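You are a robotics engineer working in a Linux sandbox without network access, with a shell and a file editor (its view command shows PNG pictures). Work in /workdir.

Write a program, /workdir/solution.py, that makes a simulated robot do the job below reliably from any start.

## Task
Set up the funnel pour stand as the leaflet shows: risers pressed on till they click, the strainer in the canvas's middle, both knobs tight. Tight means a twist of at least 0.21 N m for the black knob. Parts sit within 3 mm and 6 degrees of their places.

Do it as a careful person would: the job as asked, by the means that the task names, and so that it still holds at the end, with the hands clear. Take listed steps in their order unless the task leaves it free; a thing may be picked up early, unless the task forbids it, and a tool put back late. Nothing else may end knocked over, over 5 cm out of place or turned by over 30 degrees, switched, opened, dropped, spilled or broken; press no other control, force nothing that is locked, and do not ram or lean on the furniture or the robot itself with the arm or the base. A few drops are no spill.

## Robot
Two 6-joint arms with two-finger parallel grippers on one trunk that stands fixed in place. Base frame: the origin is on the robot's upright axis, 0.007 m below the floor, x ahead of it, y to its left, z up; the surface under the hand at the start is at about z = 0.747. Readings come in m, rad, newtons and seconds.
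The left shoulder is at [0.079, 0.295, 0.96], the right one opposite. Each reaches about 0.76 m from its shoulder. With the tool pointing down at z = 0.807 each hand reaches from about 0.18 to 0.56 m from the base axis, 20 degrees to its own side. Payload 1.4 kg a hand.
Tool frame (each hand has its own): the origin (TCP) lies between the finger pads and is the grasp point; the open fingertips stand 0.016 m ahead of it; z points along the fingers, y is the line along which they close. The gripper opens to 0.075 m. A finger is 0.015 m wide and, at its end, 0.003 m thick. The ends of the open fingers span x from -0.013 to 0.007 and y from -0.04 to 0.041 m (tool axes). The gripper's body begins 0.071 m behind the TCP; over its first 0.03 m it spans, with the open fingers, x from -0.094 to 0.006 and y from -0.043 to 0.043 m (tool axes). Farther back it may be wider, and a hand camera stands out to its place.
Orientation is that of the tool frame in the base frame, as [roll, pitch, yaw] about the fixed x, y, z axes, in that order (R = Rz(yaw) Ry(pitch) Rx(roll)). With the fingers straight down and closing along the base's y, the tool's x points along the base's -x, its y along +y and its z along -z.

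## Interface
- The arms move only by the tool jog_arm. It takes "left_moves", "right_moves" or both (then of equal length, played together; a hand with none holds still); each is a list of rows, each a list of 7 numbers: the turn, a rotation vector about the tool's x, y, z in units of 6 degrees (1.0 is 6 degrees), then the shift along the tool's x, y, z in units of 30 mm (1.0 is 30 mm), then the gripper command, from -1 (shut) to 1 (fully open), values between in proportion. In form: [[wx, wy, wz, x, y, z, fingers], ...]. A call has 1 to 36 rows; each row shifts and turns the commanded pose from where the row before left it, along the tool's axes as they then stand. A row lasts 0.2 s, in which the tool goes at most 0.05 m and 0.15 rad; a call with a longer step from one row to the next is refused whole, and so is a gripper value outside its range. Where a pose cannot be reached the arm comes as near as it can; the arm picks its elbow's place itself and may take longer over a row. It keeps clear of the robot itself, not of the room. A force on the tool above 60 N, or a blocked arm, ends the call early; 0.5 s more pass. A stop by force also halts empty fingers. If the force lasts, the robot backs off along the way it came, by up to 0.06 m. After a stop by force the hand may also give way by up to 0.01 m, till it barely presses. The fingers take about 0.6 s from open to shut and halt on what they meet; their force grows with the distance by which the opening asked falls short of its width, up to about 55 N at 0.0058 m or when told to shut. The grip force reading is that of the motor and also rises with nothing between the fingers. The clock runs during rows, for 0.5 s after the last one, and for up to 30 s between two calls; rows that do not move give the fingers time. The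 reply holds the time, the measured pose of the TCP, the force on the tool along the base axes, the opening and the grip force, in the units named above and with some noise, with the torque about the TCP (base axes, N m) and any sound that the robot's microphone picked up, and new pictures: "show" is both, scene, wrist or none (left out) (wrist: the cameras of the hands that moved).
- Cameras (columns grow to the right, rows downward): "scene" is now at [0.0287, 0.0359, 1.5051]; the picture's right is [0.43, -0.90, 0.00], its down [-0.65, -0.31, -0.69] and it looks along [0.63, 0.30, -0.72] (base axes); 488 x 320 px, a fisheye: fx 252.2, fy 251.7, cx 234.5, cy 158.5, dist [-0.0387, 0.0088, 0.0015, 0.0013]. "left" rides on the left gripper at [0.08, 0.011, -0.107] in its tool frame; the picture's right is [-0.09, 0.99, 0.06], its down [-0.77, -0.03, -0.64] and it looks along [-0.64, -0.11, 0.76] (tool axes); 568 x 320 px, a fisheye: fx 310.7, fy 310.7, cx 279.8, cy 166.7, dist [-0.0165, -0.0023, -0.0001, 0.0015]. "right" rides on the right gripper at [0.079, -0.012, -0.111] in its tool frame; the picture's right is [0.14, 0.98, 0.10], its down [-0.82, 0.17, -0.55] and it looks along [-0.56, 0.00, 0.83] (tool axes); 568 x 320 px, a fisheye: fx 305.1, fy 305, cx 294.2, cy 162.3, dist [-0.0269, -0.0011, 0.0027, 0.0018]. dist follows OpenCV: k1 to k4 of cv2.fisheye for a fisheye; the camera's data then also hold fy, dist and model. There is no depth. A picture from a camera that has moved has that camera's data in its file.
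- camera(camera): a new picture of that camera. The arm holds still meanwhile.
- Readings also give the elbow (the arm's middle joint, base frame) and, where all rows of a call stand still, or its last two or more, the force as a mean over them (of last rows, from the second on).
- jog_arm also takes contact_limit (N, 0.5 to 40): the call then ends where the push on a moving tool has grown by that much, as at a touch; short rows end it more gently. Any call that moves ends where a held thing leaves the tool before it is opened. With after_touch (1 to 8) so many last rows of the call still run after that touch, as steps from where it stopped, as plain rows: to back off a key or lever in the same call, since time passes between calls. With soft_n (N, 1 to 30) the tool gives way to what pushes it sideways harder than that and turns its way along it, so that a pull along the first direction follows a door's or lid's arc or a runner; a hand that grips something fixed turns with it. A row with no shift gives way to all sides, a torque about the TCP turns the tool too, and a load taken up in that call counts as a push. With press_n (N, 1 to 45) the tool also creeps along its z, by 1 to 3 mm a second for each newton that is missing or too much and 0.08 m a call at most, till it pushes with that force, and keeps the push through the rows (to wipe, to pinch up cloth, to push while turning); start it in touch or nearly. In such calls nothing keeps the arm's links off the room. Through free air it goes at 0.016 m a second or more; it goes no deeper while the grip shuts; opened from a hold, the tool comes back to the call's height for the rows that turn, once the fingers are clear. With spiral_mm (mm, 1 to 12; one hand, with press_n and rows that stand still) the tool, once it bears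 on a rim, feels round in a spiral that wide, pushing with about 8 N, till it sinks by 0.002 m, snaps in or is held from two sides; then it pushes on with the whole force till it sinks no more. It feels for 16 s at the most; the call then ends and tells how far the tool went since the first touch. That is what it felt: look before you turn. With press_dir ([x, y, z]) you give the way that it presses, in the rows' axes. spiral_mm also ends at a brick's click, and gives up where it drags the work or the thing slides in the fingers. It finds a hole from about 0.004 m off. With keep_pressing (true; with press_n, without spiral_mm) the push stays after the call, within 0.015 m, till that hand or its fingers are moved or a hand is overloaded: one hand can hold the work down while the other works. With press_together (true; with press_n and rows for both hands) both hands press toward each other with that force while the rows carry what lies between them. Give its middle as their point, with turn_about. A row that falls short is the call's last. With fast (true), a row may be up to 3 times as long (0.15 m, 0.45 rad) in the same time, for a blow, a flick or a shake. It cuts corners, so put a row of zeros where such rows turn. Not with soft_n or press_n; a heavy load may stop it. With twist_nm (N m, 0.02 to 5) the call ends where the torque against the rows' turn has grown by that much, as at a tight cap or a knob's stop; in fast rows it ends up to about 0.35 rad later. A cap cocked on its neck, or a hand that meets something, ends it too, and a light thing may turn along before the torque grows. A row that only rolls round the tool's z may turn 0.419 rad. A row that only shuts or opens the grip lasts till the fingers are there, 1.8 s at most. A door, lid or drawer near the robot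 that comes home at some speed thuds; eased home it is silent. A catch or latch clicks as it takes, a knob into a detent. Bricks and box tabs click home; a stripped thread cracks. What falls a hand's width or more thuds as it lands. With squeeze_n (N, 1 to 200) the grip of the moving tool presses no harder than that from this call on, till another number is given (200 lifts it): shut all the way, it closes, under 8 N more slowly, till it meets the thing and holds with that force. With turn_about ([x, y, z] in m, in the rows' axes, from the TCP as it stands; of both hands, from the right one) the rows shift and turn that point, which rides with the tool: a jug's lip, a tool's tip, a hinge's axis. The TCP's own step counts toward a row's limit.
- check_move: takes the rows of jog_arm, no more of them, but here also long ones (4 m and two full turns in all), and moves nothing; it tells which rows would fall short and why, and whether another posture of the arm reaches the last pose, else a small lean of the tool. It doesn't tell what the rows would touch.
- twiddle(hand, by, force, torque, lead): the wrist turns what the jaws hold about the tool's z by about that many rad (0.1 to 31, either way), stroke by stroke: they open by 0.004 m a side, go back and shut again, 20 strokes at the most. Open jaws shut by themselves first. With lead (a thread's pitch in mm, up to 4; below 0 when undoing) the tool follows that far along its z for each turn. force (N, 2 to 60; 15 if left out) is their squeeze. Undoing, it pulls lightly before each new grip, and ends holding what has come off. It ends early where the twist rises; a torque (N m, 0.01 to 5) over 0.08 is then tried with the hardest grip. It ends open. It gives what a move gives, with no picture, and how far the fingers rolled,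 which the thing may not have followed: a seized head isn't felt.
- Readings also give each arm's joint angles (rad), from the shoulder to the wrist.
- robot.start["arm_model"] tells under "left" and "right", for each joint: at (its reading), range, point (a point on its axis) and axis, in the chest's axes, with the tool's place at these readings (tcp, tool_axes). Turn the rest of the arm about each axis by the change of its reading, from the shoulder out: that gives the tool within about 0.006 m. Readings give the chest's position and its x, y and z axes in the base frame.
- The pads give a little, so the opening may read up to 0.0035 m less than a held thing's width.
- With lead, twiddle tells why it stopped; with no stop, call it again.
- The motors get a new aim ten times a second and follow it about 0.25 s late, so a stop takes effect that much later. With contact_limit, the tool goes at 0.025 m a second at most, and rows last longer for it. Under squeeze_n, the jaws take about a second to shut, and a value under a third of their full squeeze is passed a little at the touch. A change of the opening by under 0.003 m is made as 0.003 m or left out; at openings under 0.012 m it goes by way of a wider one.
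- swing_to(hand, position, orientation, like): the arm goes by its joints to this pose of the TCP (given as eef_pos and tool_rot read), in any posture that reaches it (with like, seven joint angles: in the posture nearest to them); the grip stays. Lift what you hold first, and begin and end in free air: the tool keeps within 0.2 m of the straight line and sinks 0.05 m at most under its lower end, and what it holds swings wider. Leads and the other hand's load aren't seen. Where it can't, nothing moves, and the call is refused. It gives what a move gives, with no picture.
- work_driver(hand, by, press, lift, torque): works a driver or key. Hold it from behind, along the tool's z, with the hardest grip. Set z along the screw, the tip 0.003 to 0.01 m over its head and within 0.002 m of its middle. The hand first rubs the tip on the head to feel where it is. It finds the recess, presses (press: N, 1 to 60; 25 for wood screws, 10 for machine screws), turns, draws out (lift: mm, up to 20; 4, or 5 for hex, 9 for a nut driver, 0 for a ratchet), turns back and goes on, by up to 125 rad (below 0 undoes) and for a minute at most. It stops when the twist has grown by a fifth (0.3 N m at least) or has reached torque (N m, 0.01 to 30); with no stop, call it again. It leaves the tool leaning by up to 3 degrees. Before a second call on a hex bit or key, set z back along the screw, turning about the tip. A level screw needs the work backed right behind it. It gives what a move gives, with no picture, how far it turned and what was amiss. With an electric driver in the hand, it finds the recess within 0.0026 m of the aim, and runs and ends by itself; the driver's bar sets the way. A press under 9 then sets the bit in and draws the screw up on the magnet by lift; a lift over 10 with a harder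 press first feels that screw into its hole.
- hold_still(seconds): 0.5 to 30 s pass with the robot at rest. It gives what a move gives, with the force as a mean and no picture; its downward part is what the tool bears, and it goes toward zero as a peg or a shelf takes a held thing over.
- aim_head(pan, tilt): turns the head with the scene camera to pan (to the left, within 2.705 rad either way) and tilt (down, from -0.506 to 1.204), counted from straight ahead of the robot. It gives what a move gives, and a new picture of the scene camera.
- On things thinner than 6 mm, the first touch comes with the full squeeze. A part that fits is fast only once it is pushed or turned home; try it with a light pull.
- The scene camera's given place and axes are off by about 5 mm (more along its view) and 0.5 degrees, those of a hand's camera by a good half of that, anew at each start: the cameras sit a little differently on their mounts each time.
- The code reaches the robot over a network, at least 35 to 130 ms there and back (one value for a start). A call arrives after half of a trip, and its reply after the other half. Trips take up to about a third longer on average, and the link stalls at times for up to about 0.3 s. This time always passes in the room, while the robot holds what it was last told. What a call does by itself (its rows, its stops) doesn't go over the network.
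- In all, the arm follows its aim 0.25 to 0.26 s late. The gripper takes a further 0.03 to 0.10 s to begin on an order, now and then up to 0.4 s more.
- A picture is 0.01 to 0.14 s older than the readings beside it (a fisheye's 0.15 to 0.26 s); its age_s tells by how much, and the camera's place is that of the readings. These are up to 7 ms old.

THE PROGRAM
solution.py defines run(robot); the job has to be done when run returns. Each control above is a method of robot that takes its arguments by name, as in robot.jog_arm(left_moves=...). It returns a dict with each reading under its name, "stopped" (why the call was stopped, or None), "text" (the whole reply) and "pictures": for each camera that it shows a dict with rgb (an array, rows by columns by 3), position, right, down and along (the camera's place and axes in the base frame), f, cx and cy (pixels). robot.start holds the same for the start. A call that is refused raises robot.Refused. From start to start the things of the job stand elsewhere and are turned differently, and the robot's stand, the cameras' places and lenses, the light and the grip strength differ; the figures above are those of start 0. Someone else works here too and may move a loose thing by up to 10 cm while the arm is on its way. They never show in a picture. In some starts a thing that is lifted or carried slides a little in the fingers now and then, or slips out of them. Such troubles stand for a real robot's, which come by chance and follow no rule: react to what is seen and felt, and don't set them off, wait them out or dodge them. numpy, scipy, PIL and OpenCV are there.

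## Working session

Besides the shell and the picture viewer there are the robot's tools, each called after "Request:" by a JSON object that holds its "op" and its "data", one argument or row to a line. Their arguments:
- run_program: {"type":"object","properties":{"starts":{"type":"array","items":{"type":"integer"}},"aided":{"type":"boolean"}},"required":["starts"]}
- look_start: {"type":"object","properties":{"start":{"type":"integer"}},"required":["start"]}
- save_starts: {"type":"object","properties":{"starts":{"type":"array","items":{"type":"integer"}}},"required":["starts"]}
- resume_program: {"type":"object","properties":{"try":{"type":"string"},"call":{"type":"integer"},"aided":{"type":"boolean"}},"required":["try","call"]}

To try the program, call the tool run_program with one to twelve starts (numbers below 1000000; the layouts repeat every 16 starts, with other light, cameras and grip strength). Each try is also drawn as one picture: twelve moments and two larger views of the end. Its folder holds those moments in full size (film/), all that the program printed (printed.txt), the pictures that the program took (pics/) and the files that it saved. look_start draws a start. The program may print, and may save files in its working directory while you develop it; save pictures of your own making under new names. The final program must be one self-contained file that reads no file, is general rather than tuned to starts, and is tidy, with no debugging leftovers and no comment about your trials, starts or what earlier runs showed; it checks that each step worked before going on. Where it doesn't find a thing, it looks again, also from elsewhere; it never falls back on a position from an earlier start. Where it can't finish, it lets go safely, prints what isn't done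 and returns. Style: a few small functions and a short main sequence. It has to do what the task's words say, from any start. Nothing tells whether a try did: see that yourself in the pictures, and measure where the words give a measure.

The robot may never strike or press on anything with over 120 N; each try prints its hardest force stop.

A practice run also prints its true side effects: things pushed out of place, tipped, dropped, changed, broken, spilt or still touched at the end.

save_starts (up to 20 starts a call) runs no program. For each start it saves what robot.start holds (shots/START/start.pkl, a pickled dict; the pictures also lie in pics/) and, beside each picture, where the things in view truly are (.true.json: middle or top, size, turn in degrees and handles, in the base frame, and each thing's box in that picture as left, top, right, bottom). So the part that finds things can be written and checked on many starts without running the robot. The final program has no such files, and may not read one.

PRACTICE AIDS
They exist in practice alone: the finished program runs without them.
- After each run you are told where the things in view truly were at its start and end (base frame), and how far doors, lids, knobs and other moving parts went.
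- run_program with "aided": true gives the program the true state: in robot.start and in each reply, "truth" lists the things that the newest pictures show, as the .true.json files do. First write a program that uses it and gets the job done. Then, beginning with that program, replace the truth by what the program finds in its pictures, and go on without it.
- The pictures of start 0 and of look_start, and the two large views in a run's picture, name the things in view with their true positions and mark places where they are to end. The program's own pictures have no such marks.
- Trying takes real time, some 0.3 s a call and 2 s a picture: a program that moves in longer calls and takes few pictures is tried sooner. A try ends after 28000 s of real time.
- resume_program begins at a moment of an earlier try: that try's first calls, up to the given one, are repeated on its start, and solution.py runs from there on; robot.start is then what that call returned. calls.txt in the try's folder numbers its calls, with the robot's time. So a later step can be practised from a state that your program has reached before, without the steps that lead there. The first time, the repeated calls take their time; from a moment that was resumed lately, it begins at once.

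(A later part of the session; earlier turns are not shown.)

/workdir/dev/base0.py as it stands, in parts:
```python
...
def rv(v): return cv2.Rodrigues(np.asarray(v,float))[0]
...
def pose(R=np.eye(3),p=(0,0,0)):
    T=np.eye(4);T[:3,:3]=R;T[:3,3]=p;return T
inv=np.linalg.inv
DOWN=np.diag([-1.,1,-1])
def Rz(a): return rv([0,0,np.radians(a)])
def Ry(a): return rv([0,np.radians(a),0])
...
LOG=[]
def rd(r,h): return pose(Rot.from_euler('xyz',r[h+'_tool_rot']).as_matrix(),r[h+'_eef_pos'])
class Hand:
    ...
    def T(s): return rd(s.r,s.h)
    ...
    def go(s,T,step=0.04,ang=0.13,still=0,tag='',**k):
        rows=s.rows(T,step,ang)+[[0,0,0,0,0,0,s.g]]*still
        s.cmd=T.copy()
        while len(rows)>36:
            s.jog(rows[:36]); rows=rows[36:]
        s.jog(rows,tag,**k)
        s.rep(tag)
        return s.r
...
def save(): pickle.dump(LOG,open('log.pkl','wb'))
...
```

Request:
{"op": "run_program", "data": {
  "starts": [0],
  "aided": true
}}

```text
start 0: the program ran to its end; ended at 20 s after 17 calls; force stops 0; side effects: none; picture: runs/003_start0/film.png
truly, at the start (base frame, m): drip pan middle [0.502, 0.194, 0.764], turned -89.0 degrees; primed canvas middle [0.49, 0.463, 0.792], turned 92.0 degrees; pink strainer middle [0.385, -0.297, 0.759], turned 6.0 degrees; square post middle [0.297, 0.467, 0.757], turned 98.0 degrees; square post middle [0.368, 0.439, 0.757], turned 109.0 degrees; oak bridge middle [0.304, 0.207, 0.766], turned 100.0 degrees; purple funnel middle [0.641, -0.045, 0.78], turned 94.0 degrees; white funnel middle [0.32, -0.197, 0.78], turned -167.0 degrees; teal funnel middle [0.494, -0.073, 0.761], turned 157.0 degrees; yellow riser middle [0.426, -0.023, 0.762], turned 141.0 degrees; yellow riser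 middle [0.395, -0.203, 0.762], turned 76.0 degrees; yellow riser middle [0.287, -0.062, 0.762], turned -94.0 degrees; yellow riser middle [0.487, -0.209, 0.762], turned -49.0 degrees; black knob middle [0.3, 0.02, 0.755], turned -145.0 degrees; black knob middle [0.346, -0.016, 0.755], turned 168.0 degrees; wooden trestle middle [0.304, 0.207, 0.754], turned -90.0 degrees
truly, at the end (base frame, m): drip pan middle [0.502, 0.194, 0.764], turned -89.0 degrees; primed canvas middle [0.49, 0.463, 0.792], turned 92.0 degrees; pink strainer middle [0.385, -0.297, 0.759], turned 6.0 degrees; square post middle [0.297, 0.467, 0.757], turned 98.0 degrees; square post middle [0.368, 0.439, 0.757], turned 109.0 degrees; oak bridge middle [0.304, 0.207, 0.766], turned 100.0 degrees; purple funnel middle [0.641, -0.045, 0.78], turned 94.0 degrees; white funnel middle [0.32, -0.197, 0.78], turned -167.0 degrees; teal funnel middle [0.494, -0.073, 0.761], turned 157.0 degrees; yellow riser middle [0.426, -0.023, 0.762], turned 141.0 degrees; yellow riser middle [0.395, -0.203, 0.762], turned 76.0 degrees; yellow riser middle [0.287, -0.062, 0.762], turned -94.0 degrees; yellow riser middle [0.487, -0.209, 0.762], turned -49.0 degrees; black knob middle [0.3, 0.02, 0.755], turned -145.0 degrees; black knob middle [0.346, -0.016, 0.755], turned 168.0 degrees; leaflet middle [0.798, 0.16, 0.879], turned -88.0 degrees
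126, -0.002, 3.139]
left_wrist_force: [0.6, 0.7, -0.1]
left_moment: [0.01, 0.0, -0.01]
left_gripper_width: 0.075
left_gripper_force: 0.0
left_joint angles: [0.225, 0.168, 0.0, 1.51, 1.463, 1.555, 0.222]
left_elbow: [0.123, 0.2861, 1.2202]
right_eef_pos: [0.2167, -0.518, 0.9994]
right_tool_rot: [-3.129, 0.009, 2.255]
right_wrist_force: [-4.7, 5.0, -4.5]
right_moment: [-0.13, 0.04, -0.03]
right_gripper_width: 0.075
right_gripper_force: 0.0
right_joint angles: [-0.934, 0.147, 0.0, 1.59, 1.395, 1.581, -0.047]
right_elbow: [0.095, -0.347, 1.2209]
right joints allow a turn about the tool's z of: [2.269, -2.094]
chest position: [0.0, 0.0001, 0.96]
chest axes: [[1.0, -0.0001, 0.0], [0.0001, 1.0, 0.0], [0.0, 0.0, 1.0]]
head pan, tilt: [0.449, 0.803]
 left t 5.2 p [0.1795 0.5453 0.9983] err mm [-0.5 -4.7 -1.7] deg [-0.7  0.5  0.6] F [-2.7, -4.6, -3.2] w 0.075 None
clock: 6.5
left_eef_pos: [0.1794, 0.5461, 0.9986]
left_tool_rot: [3.14, -0.012, -2.086]
left_wrist_force: [-2.3, -4.9, -4.1]
left_moment: [-0.03, 0.04, 0.06]
left_gripper_width: 0.075
left_gripper_force: 0.0
left_joint angles: [-1.108, 0.187, 0.0, 1.55, 1.417, 1.574, -0.052]
left_elbow: [0.0908, 0.3621, 1.2189]
right_eef_pos: [0.2161, -0.5168, 0.9998]
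right_tool_rot: [-3.131, 0.004, 2.255]
right_wrist_force: [-4.7, 6.0, -4.3]
right_moment: [-0.12, 0.01, -0.05]
right_gripper_width: 0.075
right_gripper_force: 0.0
right_joint angles: [-0.934, 0.148, 0.0, 1.587, 1.403, 1.581, -0.047]
right_elbow: [0.095, -0.347, 1.2209]
chest position: [0.0, 0.0001, 0.96]
chest axes: [[1.0, 0.0, 0.0], [0.0, 1.0, 0.0], [0.0, 0.0, 1.0]]
head pan, tilt: [0.152, 0.949]
 left t 10.0 p [0.4915 0.201  0.8952] err mm [-8.5  1.  -4.8] deg [-0.8  1.7  0.1] F [-5.5, 2.9, 0.5] w 0.075 None
 left t 11.8 p [0.5917 0.2827 0.9007] err mm [-8.3  2.7  0.7] deg [-0.1  1.   1. ] F [-8.4, -0.8, 1.7] w 0.075 None
 left t 13.4 p [0.5964 0.2017 0.9023] err mm [-3.6  1.7  2.3] deg [ 0.1 -0.2 -1. ] F [-8.4, 3.0, 1.0] w 0.075 None
 left t 15.0 p [0.5999 0.1197 0.9058] err mm [-0.1 -0.3  5.8] deg [-0.3 -0.9 -1. ] F [-8.3, 4.6, 0.9] w 0.075 None
 left t 16.4 p [0.6193 0.1167 0.9593] err mm [-0.7 -3.3 -0.7] deg [-0.1 -0.4 -0.7] F [-6.6, 1.1, -1.2] w 0.075 None
 left t 18.0 p [0.6212 0.2026 0.9485] err mm [  1.2   2.6 -11.5] deg [0.2 1.6 1.2] F [9.1, -2.0, 0.4] w 0.075 None
 left t 19.6 p [0.6219 0.2827 0.946 ] err mm [  1.9   2.7 -14. ] deg [-0.1  1.9  1.2] F [9.4, -0.1, -0.1] w 0.075 None
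taken dict_keys(['stopped', 'text', 'taken', 'truth', 'pictures'])
```

```bash
cd /workdir; ls runs/003_start0 runs/003_start0/*; cat runs/003_start0/calls.txt | cut -c1-200; sed -n 2,3p runs/003_start0/printed.txt
cat > dev/mont.py <<'EOF'
import sys,glob
from PIL import Image, ImageDraw
def mont(files,cols=2,scale=1.5,out='/tmp/m.png',flip=True):
    ims=[]
    for f in files:
        im=Image.open(f).convert('RGB')
        if flip and ('left' in f or 'right' in f): im=im.rotate(180)
        im=im.resize((int(im.width*scale),int(im.height*scale)),Image.LANCZOS)
        ImageDraw.Draw(im).text((4,4),f.split('/')[-1],fill=(255,255,0))
        ims.append(im)
    w=max(i.width for i in ims);h=max(i.height for i in ims)
    W=Image.new('RGB',(w*min(cols,len(ims)),h*((len(ims)+cols-1)//cols)))
    for k,i in enumerate(ims): W.paste(i,(w*(k%cols),h*(k//cols)))
    W.save(out)
if __name__=='__main__':
    mont(sys.argv[3:],int(sys.argv[1]),float(sys.argv[2]))
EOF
python3 dev/mont.py 2 1.7 runs/003_start0/pics/*.png
```

```text
runs/003_start0/calls.txt
runs/003_start0/film.png
runs/003_start0/log.pkl
runs/003_start0/printed.txt
runs/003_start0/solution.py

runs/003_start0:
calls.txt
film
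film.png
log.pkl
pics
printed.txt
solution.py

runs/003_start0/film:
00_0s.png
01_0s.png
02_5s.png
03_5s.png
04_6s.png
05_6s.png
06_12s.png
07_12s.png
08_18s.png
09_18s.png
10_20s.png
11_20s.png

runs/003_start0/pics:
000_left.json
000_left.png
000_right.json
000_right.png
000_scene.json
000_scene.png
004_scene.json
004_scene.png
006_left.json
006_left.png
009_left.json
009_left.png
011_left.json
011_left.png
013_left.json
013_left.png
015_left.json
015_left.png
018_left.json
018_left.png
020_left.json
020_left.png
1 2.9 s jog_arm
2 5.2 s jog_arm
3 6.5 s aim_head
4 10.0 s jog_arm
5 10.1 s camera
6 11.8 s jog_arm
7 11.9 s camera
8 13.4 s jog_arm
9 13.5 s camera
10 15.0 s jog_arm
11 15.1 s camera
12 16.4 s jog_arm
13 16.5 s camera
14 18.0 s jog_arm
15 18.1 s camera
16 19.6 s jog_arm
17 19.7 s camera
['Refused', 'start']
 right t 2.9 p [ 0.2167 -0.518   0.9994] err mm [-3.3  2.  -0.6] deg [-0.9  0.2 -0.8] F [-4.7, 5.0, -4.5] w 0.075 None
```

View /tmp/m.png

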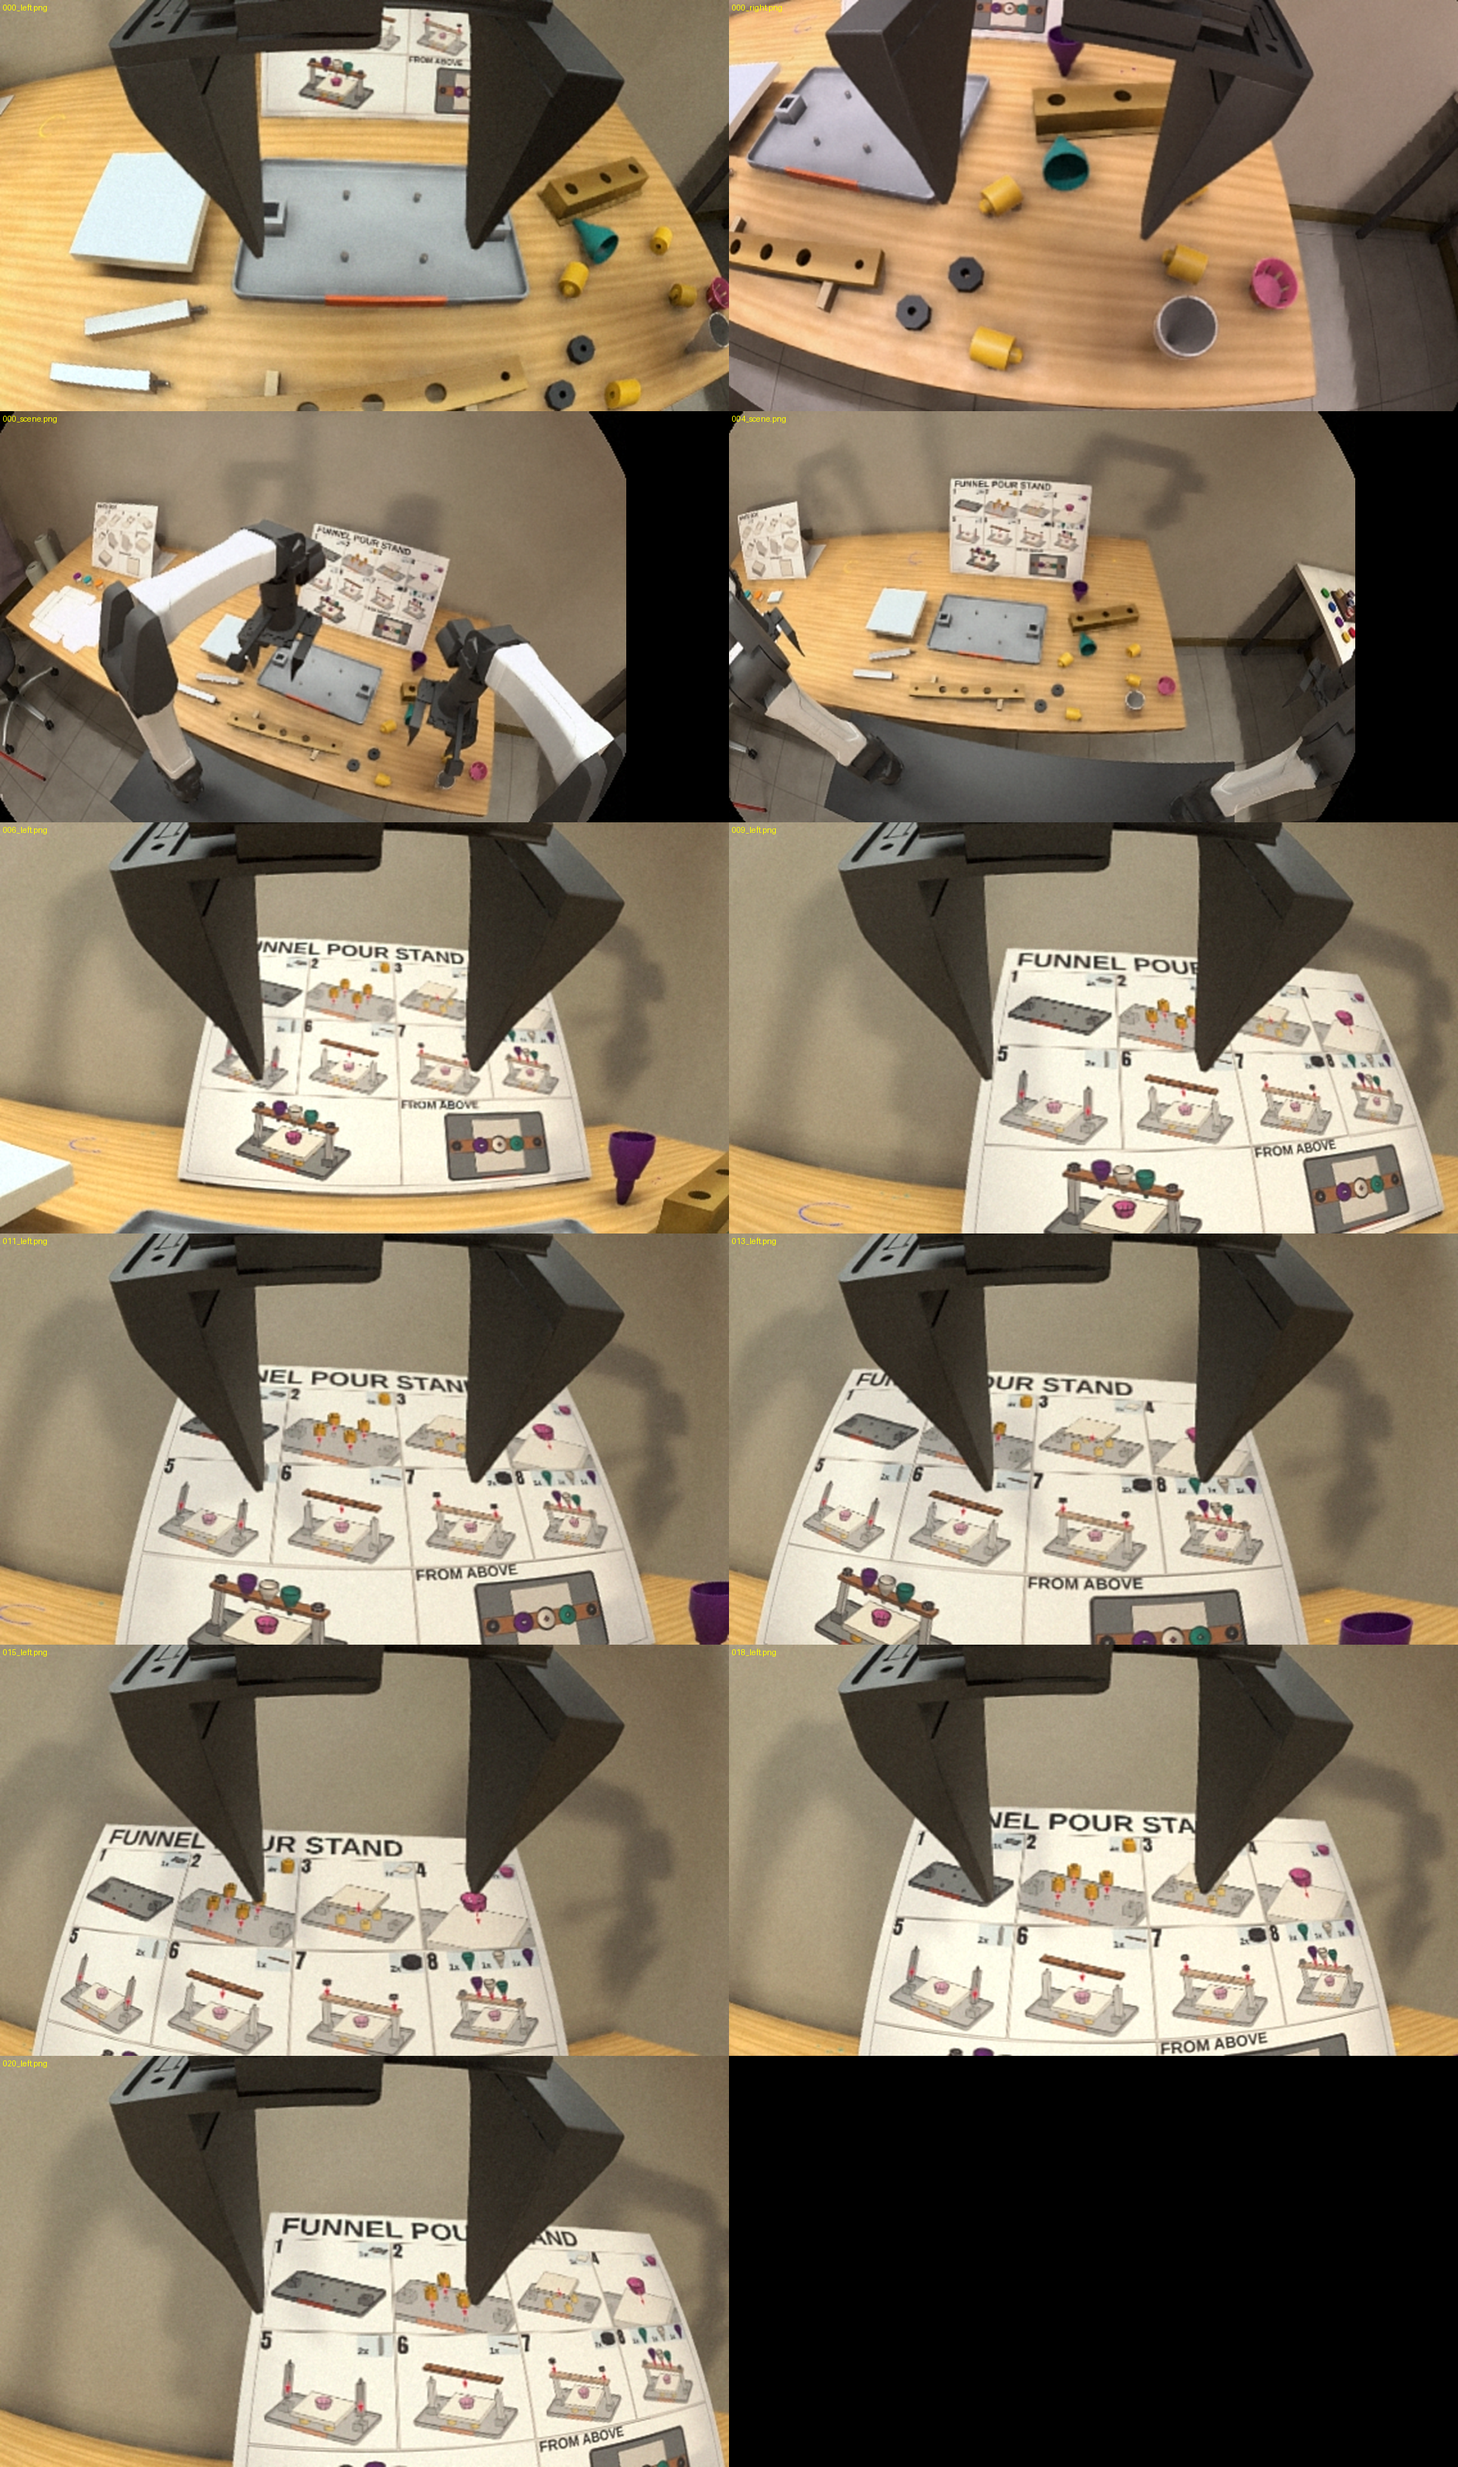

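View /workdir/runs/003_start0/film.png

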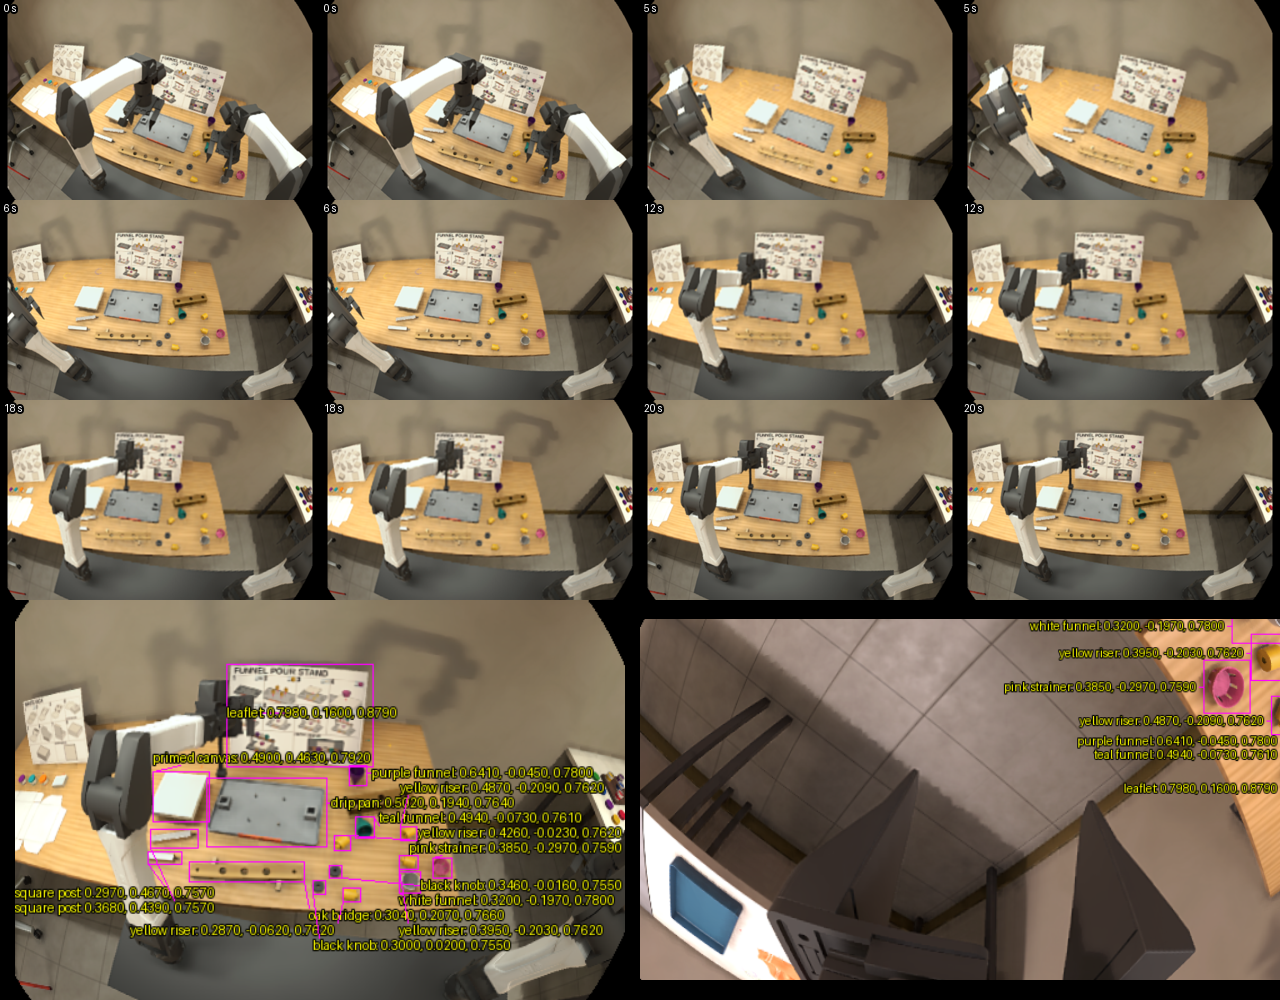

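```bash
cd /workdir; pip list 2>/dev/null | head -40; which gcc g++; free -g | head -2
cat >> dev/base0.py <<'EOF'
SIDE={'left':-1,'right':1}
def fk(h,q,frames=False):
    s=SIDE[h]; q=np.asarray(q,float)
    if len(q)==7: q=np.delete(q,2)
    F=[pose(rv([0,0,s*q[0]]),[0.06,-0.3*s,0.96])]
    F.append(F[-1]@pose(rv([0,q[1],0]),[0.02,0,0]))
    F.append(F[-1]@pose(rv([0,q[2],0]),[0,0,0.264]))
    F.append(F[-1]@pose(rv([0,q[3],0]),[-0.06,0,0.245]))
    F.append(F[-1]@pose(rv([s*(q[4]-np.pi/2),0,0]),[0,0,0.074]))
    F.append(F[-1]@pose(rv([0,0,s*q[5]]),[0,0,0]))
    F.append(F[-1]@pose(np.eye(3),[0.0440,0,0.1663]))
    return F if frames else F[-1]
QLO=np.array([-2.583,-1.535,0.035,-1.535,0.035,-2.059]);QHI=np.array([3.019,2.059,3.054,1.535,3.106,2.059])
def ik(h,T):
    s=SIDE[h];R=T[:3,:3]
    w=T[:3,3]-R@[0.044,0,0.1663]-[0.06,-0.3*s,0.96]
    a=np.arctan2(w[1],w[0]);M=rv([0,0,-a])@R
    pitch=np.arctan2(M[0,2],M[2,2])%(2*np.pi);yaw=-np.arcsin(M[1,2]);roll=np.arctan2(M[1,0],M[1,1])
    r=np.hypot(w[0],w[1])-0.02-0.074*np.sin(pitch);z=w[2]-0.074*np.cos(pitch)
    l1,l2=0.264,np.hypot(0.06,0.245);c=(r*r+z*z-l1*l1-l2*l2)/(2*l1*l2)
    if abs(c)>1: return None
    e=np.arccos(c);q1=np.arctan2(r,z)-np.arctan2(l2*np.sin(e),l1+l2*c);q2=e+np.arctan2(0.06,0.245)
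    return np.array([s*a,q1,q2,pitch-q1-q2,np.pi/2+s*yaw,s*roll])
def feasible(h,T,m=0.05):
    q=ik(h,T); return q is not None and (q>QLO+m).all() and (q<QHI-m).all()
EOF
python3 - <<'EOF'
exec(open('dev/base0.py').read())
for i in range(0,16,3):
    d=pickle.load(open(f'shots/{i}/start.pkl','rb'))
    for h in SIDE:
        m=d['arm_model'][h];T=fk(h,m['at'])
        print(h,(T[:3,3]-[0,0,.96]-m['tcp'])*1000,np.abs(T[:3,:3].T-m['tool_axes']).max().round(4),(ik(h,rd(d,h))-np.delete(m['at'],2))*1000, end=' ')
        p=d['pictures'][h];C=pose(np.c_[p['right'],p['down'],p['along']],p['position']);X=inv(rd(d,h))@C;print(X[:3,3],X[:3,2])
for tag,h,cmd,r in pickle.load(open('runs/003_start0/log.pkl','rb')):
    if h and 'clock' in r:
        q=np.delete(r[h+'_joint angles'],2)
        print((fk(h,q)[:3,3]-r[h+'_eef_pos'])*1000, 'q-qcmd',(q-ik(h,cmd))*1000)
EOF
```

```text
               total        used        free      shared  buff/cache   available
Mem:               3           0           3           0           0           3
left [ 0.0275 -0.0027  0.0127] 0.0002 [ 0.9751 -0.4483  0.9264 -0.4753  1.1375  1.1132] [ 0.0802  0.0122 -0.1056] [-0.6369 -0.1058  0.7636]
right [0.0244 0.0151 0.054 ] 0.0 [-0.1491  0.7548 -0.6465  0.8292 -0.2449  0.2396] [ 0.078  -0.011  -0.1108] [-0.5564 -0.0039  0.8309]
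left [-0.006  -0.0034  0.0606] 0.0001 [ 0.6811  0.4804 -0.455  -0.0035  0.5135  0.7045] [ 0.0848  0.0034 -0.1103] [-0.5495 -0.1014  0.8293]
right [-0.0334  0.0023  0.0121] 0.0002 [-0.2953 -0.3399  0.5279  0.1102 -0.7368 -0.1923] [ 0.0824 -0.002  -0.1097] [-0.5989  0.0727  0.7975]
left [0.053  0.0289 0.0134] 0.0001 [-1.0003 -0.692   0.8874 -0.6343 -0.9905 -0.6857] [ 0.082   0.0029 -0.1067] [-0.6046 -0.0112  0.7964]
right [-0.0397 -0.021   0.0701] 0.0001 [ 1.147  -0.726   1.279  -1.2679  0.7672 -0.1527] [ 0.0841 -0.0093 -0.1066] [-0.5388  0.0895  0.8376]
left [ 0.0048 -0.0266  0.0421] 0.0002 [ 0.1136  0.7497 -0.7535  0.2445 -0.5439 -0.1242] [ 0.0866  0.0129 -0.1099] [-0.6045 -0.0674  0.7938]
right [-0.0157  0.025  -0.0279] 0.0001 [-1.1797 -0.7411  0.343   0.4674 -0.3835 -0.5975] [ 0.0773 -0.0042 -0.1081] [-0.5571  0.0191  0.8303]
left [ 0.0222 -0.0272 -0.0059] 0.0002 [-0.0361 -0.162   0.1484 -0.138   0.3318  0.7613] [ 0.0798  0.0073 -0.1053] [-0.6375 -0.0057  0.7704]
right [-0.0402  0.0115 -0.0205] 0.0001 [-0.0528 -0.0221 -0.0886 -0.0669 -0.0254 -0.1834] [ 0.0784 -0.0124 -0.1078] [-0.631   0.0807  0.7716]
left [-0.0268 -0.0698  0.0779] 0.0001 [-0.3107  0.336   0.2336 -0.5008  0.0662 -0.3804] [ 0.0843  0.0053 -0.1044] [-0.5663 -0.0484  0.8228]
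right [ 0.0207  0.0569 -0.0077] 0.0001 [ 0.0002 -0.204   0.5697 -0.3992 -0.1346 -0.0199] [ 0.0851 -0.0072 -0.1088] [-0.5514 -0.0144  0.8341]
[-0.026  -0.173  -0.2875] q-qcmd [ -1.6486 -22.3643  28.0773 -15.3056  10.2037  12.6868]
[-0.048  -0.0418 -0.3065] q-qcmd [ 4.8644 -2.921  14.491   4.8374  2.2037 14.6669]
[0.4469 0.0289 0.2666] q-qcmd [ -4.0675 -12.6665  14.8537  25.2423 -15.3218  15.4018]
[-0.274   0.1177 -0.2624] q-qcmd [ -0.8127 -25.898   21.9877  23.02    14.8006  11.08  ]
[ 0.2122 -0.3254  0.4192] q-qcmd [ -5.8318 -19.2766  23.2577 -11.5101 -19.6919 -14.0572]
[ 0.0383 -0.0488  0.2723] q-qcmd [ -3.6403 -17.1443  15.8203 -19.6636 -18.4106 -13.0833]
[0.2236 0.4296 0.8257] q-qcmd [  4.0661  -3.5613  12.5465 -19.8103  -4.2525  -5.6677]
[ 0.0762 -0.3494  0.7183] q-qcmd [ -1.4731  27.32   -17.5785  18.7919  13.2184  12.3316]
[0.2898 0.0271 0.2986] q-qcmd [ -1.6325  36.5276 -22.6348  19.261   14.6882  12.1719]which: no gcc in (/usr/local/sbin:/usr/local/bin:/usr/sbin:/usr/bin:/sbin:/bin)
which: no g++ in (/usr/local/sbin:/usr/local/bin:/usr/sbin:/usr/bin:/sbin:/bin)
```

```bash
cd /workdir; cat > dev/e2.py <<'EOF'
def run(robot):
    L=Hand(robot,'left');R=Hand(robot,'right')
    R.go(pose(Rz(-50)@DOWN,[0.22,-0.52,1.0]))
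    T0=pose(Ry(-20)@DOWN,[0.5,0.2,0.9])
    L.go(T0,still=2)
    q0=ik('left',T0)
    L.rep=lambda tag='':None
    for j in range(6):
        for k,d in enumerate([-80,-60,-40,-30,-20,-10,0,0,0,5,10,15,20,10,0,-10,-20,-30,-40,-50,-50,-50,0]):
            q=q0.copy();q[j]+=d/1000
            L.go(fk('left',q),tag=f'j{j}')
    L.go(pose(Ry(-20)@DOWN,[0.5,0.1,0.98]),tag='w')
    for i in range(8):
        r=robot.hold_still(seconds=[0.5,0.5,1,1,2,4,8,16][i]);LOG.append(('w','left',L.cmd,r))
    L.go(T0,tag='w')
    for i in range(8):
        r=robot.hold_still(seconds=[0.5,0.5,1,1,2,4,8,16][i]);LOG.append(('w','left',L.cmd,r))
    print(r['text'])
    print(robot.check_move(left_moves=[[0,0,0,0,0,1,1],[0,0,0,-20,0,1,1]]))
    save()
EOF
cat dev/base0.py dev/e2.py > solution.py
```

```text
(no output)
```

Request:
{"op": "run_program", "data": {
  "starts": [0,5]
}}

```text
start 0: the program ran to its end; ended at 188 s after 159 calls; force stops 0; side effects: none; picture: runs/004_start0/film.png
truly, at the start (base frame, m): drip pan middle [0.502, 0.194, 0.764], turned -89.0 degrees; primed canvas middle [0.49, 0.463, 0.792], turned 92.0 degrees; pink strainer middle [0.385, -0.297, 0.759], turned 6.0 degrees; square post middle [0.297, 0.467, 0.757], turned 98.0 degrees; square post middle [0.368, 0.439, 0.757], turned 109.0 degrees; oak bridge middle [0.304, 0.207, 0.766], turned 100.0 degrees; purple funnel middle [0.641, -0.045, 0.78], turned 94.0 degrees; white funnel middle [0.32, -0.197, 0.78], turned -167.0 degrees; teal funnel middle [0.494, -0.073, 0.761], turned 157.0 degrees; yellow riser middle [0.426, -0.023, 0.762], turned 141.0 degrees; yellow riser middle [0.395, -0.203, 0.762], turned 76.0 degrees; yellow riser middle [0.287, -0.062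, 0.762], turned -94.0 degrees; yellow riser middle [0.487, -0.209, 0.762], turned -49.0 degrees; black knob middle [0.3, 0.02, 0.755], turned -145.0 degrees; black knob middle [0.346, -0.016, 0.755], turned 168.0 degrees; wooden trestle middle [0.304, 0.207, 0.754], turned -90.0 degrees
truly, at the end (base frame, m): drip pan middle [0.502, 0.194, 0.764], turned -89.0 degrees; primed canvas middle [0.49, 0.463, 0.792], turned 92.0 degrees; pink strainer middle [0.385, -0.297, 0.759], turned 6.0 degrees; square post middle [0.297, 0.467, 0.757], turned 98.0 degrees; square post middle [0.368, 0.439, 0.757], turned 109.0 degrees; oak bridge middle [0.304, 0.207, 0.766], turned 100.0 degrees; purple funnel middle [0.641, -0.045, 0.78], turned 94.0 degrees; white funnel middle [0.32, -0.197, 0.78], turned -167.0 degrees; teal funnel middle [0.494, -0.073, 0.761], turned 157.0 degrees; yellow riser middle [0.426, -0.023, 0.762], turned 141.0 degrees; yellow riser middle [0.395, -0.203, 0.762], turned 76.0 degrees; yellow riser middle [0.287, -0.062, 0.762], turned -94.0 degrees; yellow riser middle [0.487, -0.209, 0.762], turned -49.0 degrees; black knob middle [0.3, 0.02, 0.755], turned -145.0 degrees; black knob middle [0.346, -0.016, 0.755], turned 168.0 degrees; wooden trestle middle [0.304, 0.207, 0.754], turned -90.0 degrees
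 right t 2.9 p [ 0.2167 -0.518   0.9994] err mm [-3.3  2.  -0.6] deg [-0.9  0.2 -0.8] F [-4.7, 5.0, -4.5] w 0.075 None
 left t 5.0 p [0.4925 0.2007 0.9018] err mm [-7.5  0.7  1.8] deg [-0.7  1.   0.1] F [-8.4, 2.8, -1.1] w 0.075 None
clock: 188.2
left_eef_pos: [0.4982, 0.1992, 0.8899]
left_tool_rot: [3.124, 0.321, -3.134]
left_wrist_force: [9.0, -3.4, 0.5]
left_mean force: [9.25, -2.72, 0.44]
left_moment: [0.02, 0.09, 0.09]
left_gripper_width: 0.075
left_gripper_force: 0.1
left_joint angles: [0.237, 0.6, 0.0, 1.393, 0.841, 1.665, 0.234]
left_elbow: [0.225, 0.26, 1.178]
right_eef_pos: [0.216, -0.5174, 1.0002]
right_tool_rot: [-3.131, 0.003, 2.255]
right_wrist_force: [-4.4, 5.4, -4.6]
right_mean force: [-3.9, 5.58, -4.13]
right_moment: [-0.05, 0.06, -0.1]
right_gripper_width: 0.075
right_gripper_force: 0.2
right_joint angles: [-0.934, 0.15, 0.0, 1.585, 1.405, 1.58, -0.047]
right_elbow: [0.0951, -0.3478, 1.2208]
chest position: [0.0, 0.0001, 0.96]
chest axes: [[1.0, 0.0, 0.0], [0.0, 1.0, 0.0], [0.0, 0.0, 1.0]]
head pan, tilt: [0.449, 0.803]
{'stopped': None, 'text': "left hand would fall short: row 2 (row 2: the arm can't take that pose from this posture; short by 0.514 m and 0.0 rad; no clear posture reaches the last pose from here)", 'left hand would fall short': "row 2 (row 2: the arm can't take that pose from this posture; short by 0.514 m and 0.0 rad; no clear posture reaches the last pose from here)", 'pictures': {}}

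start 5: the program ran to its end; ended at 186 s after 159 calls; force stops 0; side effects: none; picture: runs/004_start5/film.png
truly, at the start (base frame, m): drip pan middle [0.45, 0.048, 0.752], turned -83.0 degrees; primed canvas middle [0.511, 0.386, 0.78], turned 164.0 degrees; pink strainer middle [0.346, -0.363, 0.748], turned -39.0 degrees; square post middle [0.224, 0.36, 0.745], turned 76.0 degrees; square post middle [0.348, 0.323, 0.745], turned 47.0 degrees; oak bridge middle [0.276, 0.05, 0.754], turned 94.0 degrees; purple funnel middle [0.252, -0.397, 0.768], turned -138.0 degrees; white funnel middle [0.224, -0.216, 0.768], turned 18.0 degrees; teal funnel middle [0.581, -0.231, 0.768], turned 170.0 degrees; yellow riser middle [0.332, -0.298, 0.75], turned 49.0 degrees; yellow riser middle [0.204, -0.013, 0.75], turned 64.0 degrees; yellow riser middle [0.203, -0.306, 0.75], turned -150.0 degrees; yellow riser middle [0.331, -0.167, 0.75], turned 153.0 degrees; black knob middle [0.257, -0.141, 0.743], turned -47.0 degrees; black knob middle [0.193, -0.105, 0.743], turned 54.0 degrees; wooden trestle middle [0.273, 0.068, 0.742], turned -91.0 degrees
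truly, at the end (base frame, m): drip pan middle [0.45, 0.048, 0.752], turned -83.0 degrees; primed canvas middle [0.511, 0.386, 0.78], turned 164.0 degrees; pink strainer middle [0.346, -0.363, 0.748], turned -39.0 degrees; square post middle [0.224, 0.36, 0.745], turned 76.0 degrees; square post middle [0.348, 0.323, 0.745], turned 47.0 degrees; oak bridge middle [0.276, 0.05, 0.754], turned 94.0 degrees; purple funnel middle [0.252, -0.397, 0.768], turned -138.0 degrees; white funnel middle [0.224, -0.216, 0.768], turned 18.0 degrees; teal funnel middle [0.581, -0.231, 0.768], turned 170.0 degrees; yellow riser middle [0.332, -0.298, 0.75], turned 49.0 degrees; yellow riser middle [0.204, -0.013, 0.75], turned 64.0 degrees; yellow riser middle [0.203, -0.306, 0.75], turned -150.0 degrees; yellow riser middle [0.331, -0.167, 0.75], turned 153.0 degrees; black knob middle [0.257, -0.141, 0.743], turned -47.0 degrees; black knob middle [0.193, -0.105, 0.743], turned 54.0 degrees; wooden rest middle [0.499, 0.38, 0.76], turned -105.0 degrees
 right t 2.4 p [ 0.2262 -0.5175  0.9971] err mm [ 6.2  2.5 -2.9] deg [-0.7 -0.8 -0.7] F [-3.4, 4.6, -5.1] w 0.075 None
 left t 4.7 p [0.4931 0.1988 0.9015] err mm [-6.9 -1.2  1.5] deg [-0.3  1.   0.8] F [-5.9, 2.2, 0.2] w 0.075 None
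clock: 185.7
left_eef_pos: [0.4968, 0.2017, 0.8886]
left_tool_rot: [3.126, 0.314, -3.129]
left_wrist_force: [9.2, -2.3, 0.5]
left_mean force: [9.39, -2.52, 0.55]
left_moment: [0.08, 0.1, 0.11]
left_gripper_width: 0.075
left_gripper_force: 0.2
left_joint angles: [0.232, 0.6, 0.0, 1.398, 0.841, 1.66, 0.232]
left_elbow: [0.2252, 0.2609, 1.1778]
right_eef_pos: [0.224, -0.5166, 0.9985]
right_tool_rot: [3.138, 0.009, 2.261]
right_wrist_force: [-3.1, 4.8, -3.4]
right_mean force: [-3.35, 4.69, -3.61]
right_moment: [-0.04, -0.1, -0.04]
right_gripper_width: 0.075
right_gripper_force: 0.1
right_joint angles: [-0.918, 0.159, 0.0, 1.578, 1.396, 1.567, -0.038]
right_elbow: [0.098, -0.349, 1.221]
chest position: [0.0, -0.0001, 0.96]
chest axes: [[1.0, 0.0, 0.0], [0.0, 1.0, 0.0], [0.0, 0.0, 1.0]]
head pan, tilt: [-0.26, 0.934]
{'stopped': None, 'text': "left hand would fall short: row 2 (row 2: the arm can't take that pose from this posture; short by 0.513 m and 0.0 rad; no clear posture reaches the last pose from here)", 'left hand would fall short': "row 2 (row 2: the arm can't take that pose from this posture; short by 0.513 m and 0.0 rad; no clear posture reaches the last pose from here)", 'pictures': {}}
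```

```bash
cd /workdir; ls runs; python3 -c "import matplotlib; print(matplotlib.__version__)"; python3 - <<'EOF'
exec(open('dev/base0.py').read())
import glob
A=[pickle.load(open(f,'rb')) for f in sorted(glob.glob('runs/00[45]*/log.pkl'))]
for L in A:
  for j in range(6):
    S=[(ik(h,cmd),np.delete(r[h+'_joint angles'],2)) for tag,h,cmd,r in L if tag==f'j{j}']
    q0=S[-1][0]
    if j==0: print('cmd',' '.join(f'{(c-q0)[j]*1000:4.0f}' for c,q in S))
    print('j',j,' '.join(f'{(q-q0)[j]*1000:4.0f}' for c,q in S), ((S[-1][1]-q0)*1000).round())
for tag,h,cmd,r in A[0]:
    if tag=='w': print(r['clock'],((np.delete(r[h+'_joint angles'],2)-ik(h,cmd))*1000).round(),r['left_wrist_force'],r['left_moment'])
EOF
```

```text
002_start1
003_start0
004_start0
004_start5
cmd  -80  -60  -40  -30  -20  -10    0    0    0    5   10   15   20   10    0  -10  -20  -30  -40  -50  -50  -50    0
j 0  -76  -65  -46  -39  -29  -18   -8   -6   -6   -4    3   10   13   10    6   -2  -11  -22  -32  -43  -43  -43   -4 [ -4. -13.   2.  14. -14.   4.]
j 1  -45  -55  -53  -53  -48  -32  -25  -25  -25  -24  -17   -6   -5   -5   -5   -6   -6   -6   -6  -15  -17  -17  -15 [ -1. -15.   2.   8. -10.   4.]
j 2  -73  -72  -63  -47  -33  -28   -9  -10  -10   -5   -4    9    9    9    9    9  -12  -10  -31  -31  -31  -31  -19 [ -2. -15. -19.   8. -10.   4.]
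j 3  -56  -63  -49  -49  -34  -28   -7   -7   -7   -7   -0    8   10   10    8    8    1   -7  -18  -30  -30  -30  -14 [ -2. -15. -10. -14. -10.   4.]
j 4  -62  -64  -59  -50  -42  -33  -22  -19  -19  -14   -8   -1    6    6    4    2   -1  -12  -24  -36  -36  -36  -21 [ -2. -15.  -5.  -4. -21.   4.]
j 5  -59  -64  -52  -45  -31  -24  -19  -16  -16  -10   -5    0    5    5    5    4   -3  -14  -24  -35  -36  -36  -17 [ -1. -15.  -4.  -4.  -8. -17.]
cmd  -80  -60  -40  -30  -20  -10    0    0    0    5   10   15   20   10    0  -10  -20  -30  -40  -50  -50  -50    0
j 0  -81  -63  -44  -34  -23  -15   -2   -2   -2   -2    5   10   15   13   10    1  -11  -20  -30  -43  -43  -43   -4 [ -4. -11.   5.  10.  -1.  11.]
j 1  -41  -50  -48  -48  -38  -32  -20  -20  -20  -20  -10  -10    1   -1   -1   -1   -3   -3  -10  -18  -18  -18  -17 [ -1. -17.   5.   8.  -1.  11.]
j 2  -58  -58  -52  -35  -33  -28  -12  -12  -12  -10    5    9   19   19   17   12   -4   -7  -23  -23  -23  -23  -17 [ -2. -17. -17.   8.  -1.   9.]
j 3  -48  -62  -60  -49  -39  -28  -20  -16  -16  -16   -9   -6   -6   -4   -6   -6   -6   -6  -14  -27  -28  -28  -21 [ -2. -17.  -2. -21.  -1.   9.]
j 4  -50  -64  -52  -45  -29  -24  -12  -10  -10  -10   -3    2    7    7    6    4   -7  -15  -26  -35  -36  -36  -19 [ -2. -17.  -4.  -6. -19.   7.]
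j 5  -56  -64  -56  -50  -38  -26  -12  -10  -10  -10   -5    0    4    4    2    2   -3  -10  -26  -35  -36  -36  -19 [ -2. -17.  -2.  -6.  -7. -19.]
112.1 [  2. -51.  68. -79. -21. -21.] [-9.5, 3.8, -4.2] [-0.03, -0.09, -0.09]
113.2 [  3. -46.  66. -41. -14.  -9.] [-9.9, 4.8, -4.5] [-0.09, -0.02, -0.1]
114.2 [  3. -46.  66. -41. -14.  -9.] [-10.3, 5.7, -5.6] [-0.11, -0.05, -0.12]
115.8 [  3. -46.  66. -41. -14.  -9.] [-10.5, 5.5, -3.7] [-0.07, -0.03, -0.11]
117.3 [  3. -46.  66. -41. -14.  -9.] [-10.8, 5.7, -4.9] [-0.09, 0.0, -0.13]
119.8 [  3. -46.  66. -41. -14.  -9.] [-11.0, 5.4, -5.4] [-0.08, -0.07, -0.11]
124.4 [  3. -46.  66. -41. -14.  -9.] [-11.1, 5.4, -4.4] [-0.08, -0.03, -0.12]
133.0 [  3. -46.  66. -41. -14.  -9.] [-10.6, 5.4, -5.0] [-0.08, -0.03, -0.08]
149.5 [  3. -46.  66. -41. -14.  -9.] [-10.3, 5.8, -4.7] [-0.11, -0.05, -0.1]
150.9 [  8.  32. -14.  40.  23.  28.] [8.6, -2.7, -0.1] [0.01, 0.06, 0.07]
151.9 [  6.  32. -12.  15.  16.  16.] [9.7, -3.5, 0.5] [0.09, 0.07, 0.08]
152.9 [  6.  32. -12.  15.  16.  16.] [10.2, -1.7, 0.2] [0.06, 0.08, 0.11]
154.5 [  6.  32. -12.  15.  16.  16.] [9.5, -2.9, 0.9] [0.06, 0.06, 0.12]
156.0 [  6.  32. -12.  15.  16.  16.] [8.9, -3.3, 0.9] [0.09, 0.07, 0.1]
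158.6 [  6.  32. -12.  15.  16.  16.] [9.2, -2.4, 0.4] [0.07, 0.08, 0.08]
163.1 [  6.  32. -12.  15.  16.  16.] [8.3, -2.2, -0.5] [0.06, 0.08, 0.07]
171.7 [  6.  30. -12.  15.  16.  16.] [9.4, -2.8, 0.1] [0.05, 0.09, 0.07]
188.2 [  6.  30. -12.  15.  16.  16.] [9.0, -3.4, 0.5] [0.02, 0.09, 0.09]Traceback (most recent call last):
  File "<string>", line 1, in <module>
    import matplotlib; print(matplotlib.__version__)
    ^^^^^^^^^^^^^^^^^
ModuleNotFoundError: No module named 'matplotlib'
```

```bash
cd /workdir; ls -la --time-style=full-iso runs/004_start0 runs/004_start5 runs/004_start5/pics runs/004_start0/pics | awk '{print $7,$9}' | tr '\n' ';'; python3 dev/mont.py 4 0.85 $(for i in $(seq 0 15); do echo shots/$i/pics/000_right.png; done)
```

```text
 ; ;02:33:40.949436235 .;02:31:56.129431224 ..;00:00:00.000000000 calls.txt;02:33:40.753436225 film;00:00:00.000000000 film.png;02:33:34.135043622 log.pkl;02:31:55.829393666 pics;02:33:34.131832967 printed.txt;02:31:55.550489740 solution.py; ; ; ;02:31:55.829393666 .;02:33:40.949436235 ..;00:00:00.000000000 000_left.json;00:00:00.000000000 000_left.png;00:00:00.000000000 000_right.json;00:00:00.000000000 000_right.png;00:00:00.000000000 000_scene.json;00:00:00.000000000 000_scene.png; ; ; ;02:33:41.145436244 .;02:31:56.129431224 ..;00:00:00.000000000 calls.txt;02:33:41.081436241 film;00:00:00.000000000 film.png;02:33:34.207795711 log.pkl;02:31:56.414804038 pics;02:33:34.201435912 printed.txt;02:31:56.136355513 solution.py; ; ; ;02:31:56.414804038 .;02:33:41.145436244 ..;00:00:00.000000000 000_left.json;00:00:00.000000000 000_left.png;00:00:00.000000000 000_right.json;00:00:00.000000000 000_right.png;00:00:00.000000000 000_scene.json;00:00:00.000000000 000_scene.png;
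```

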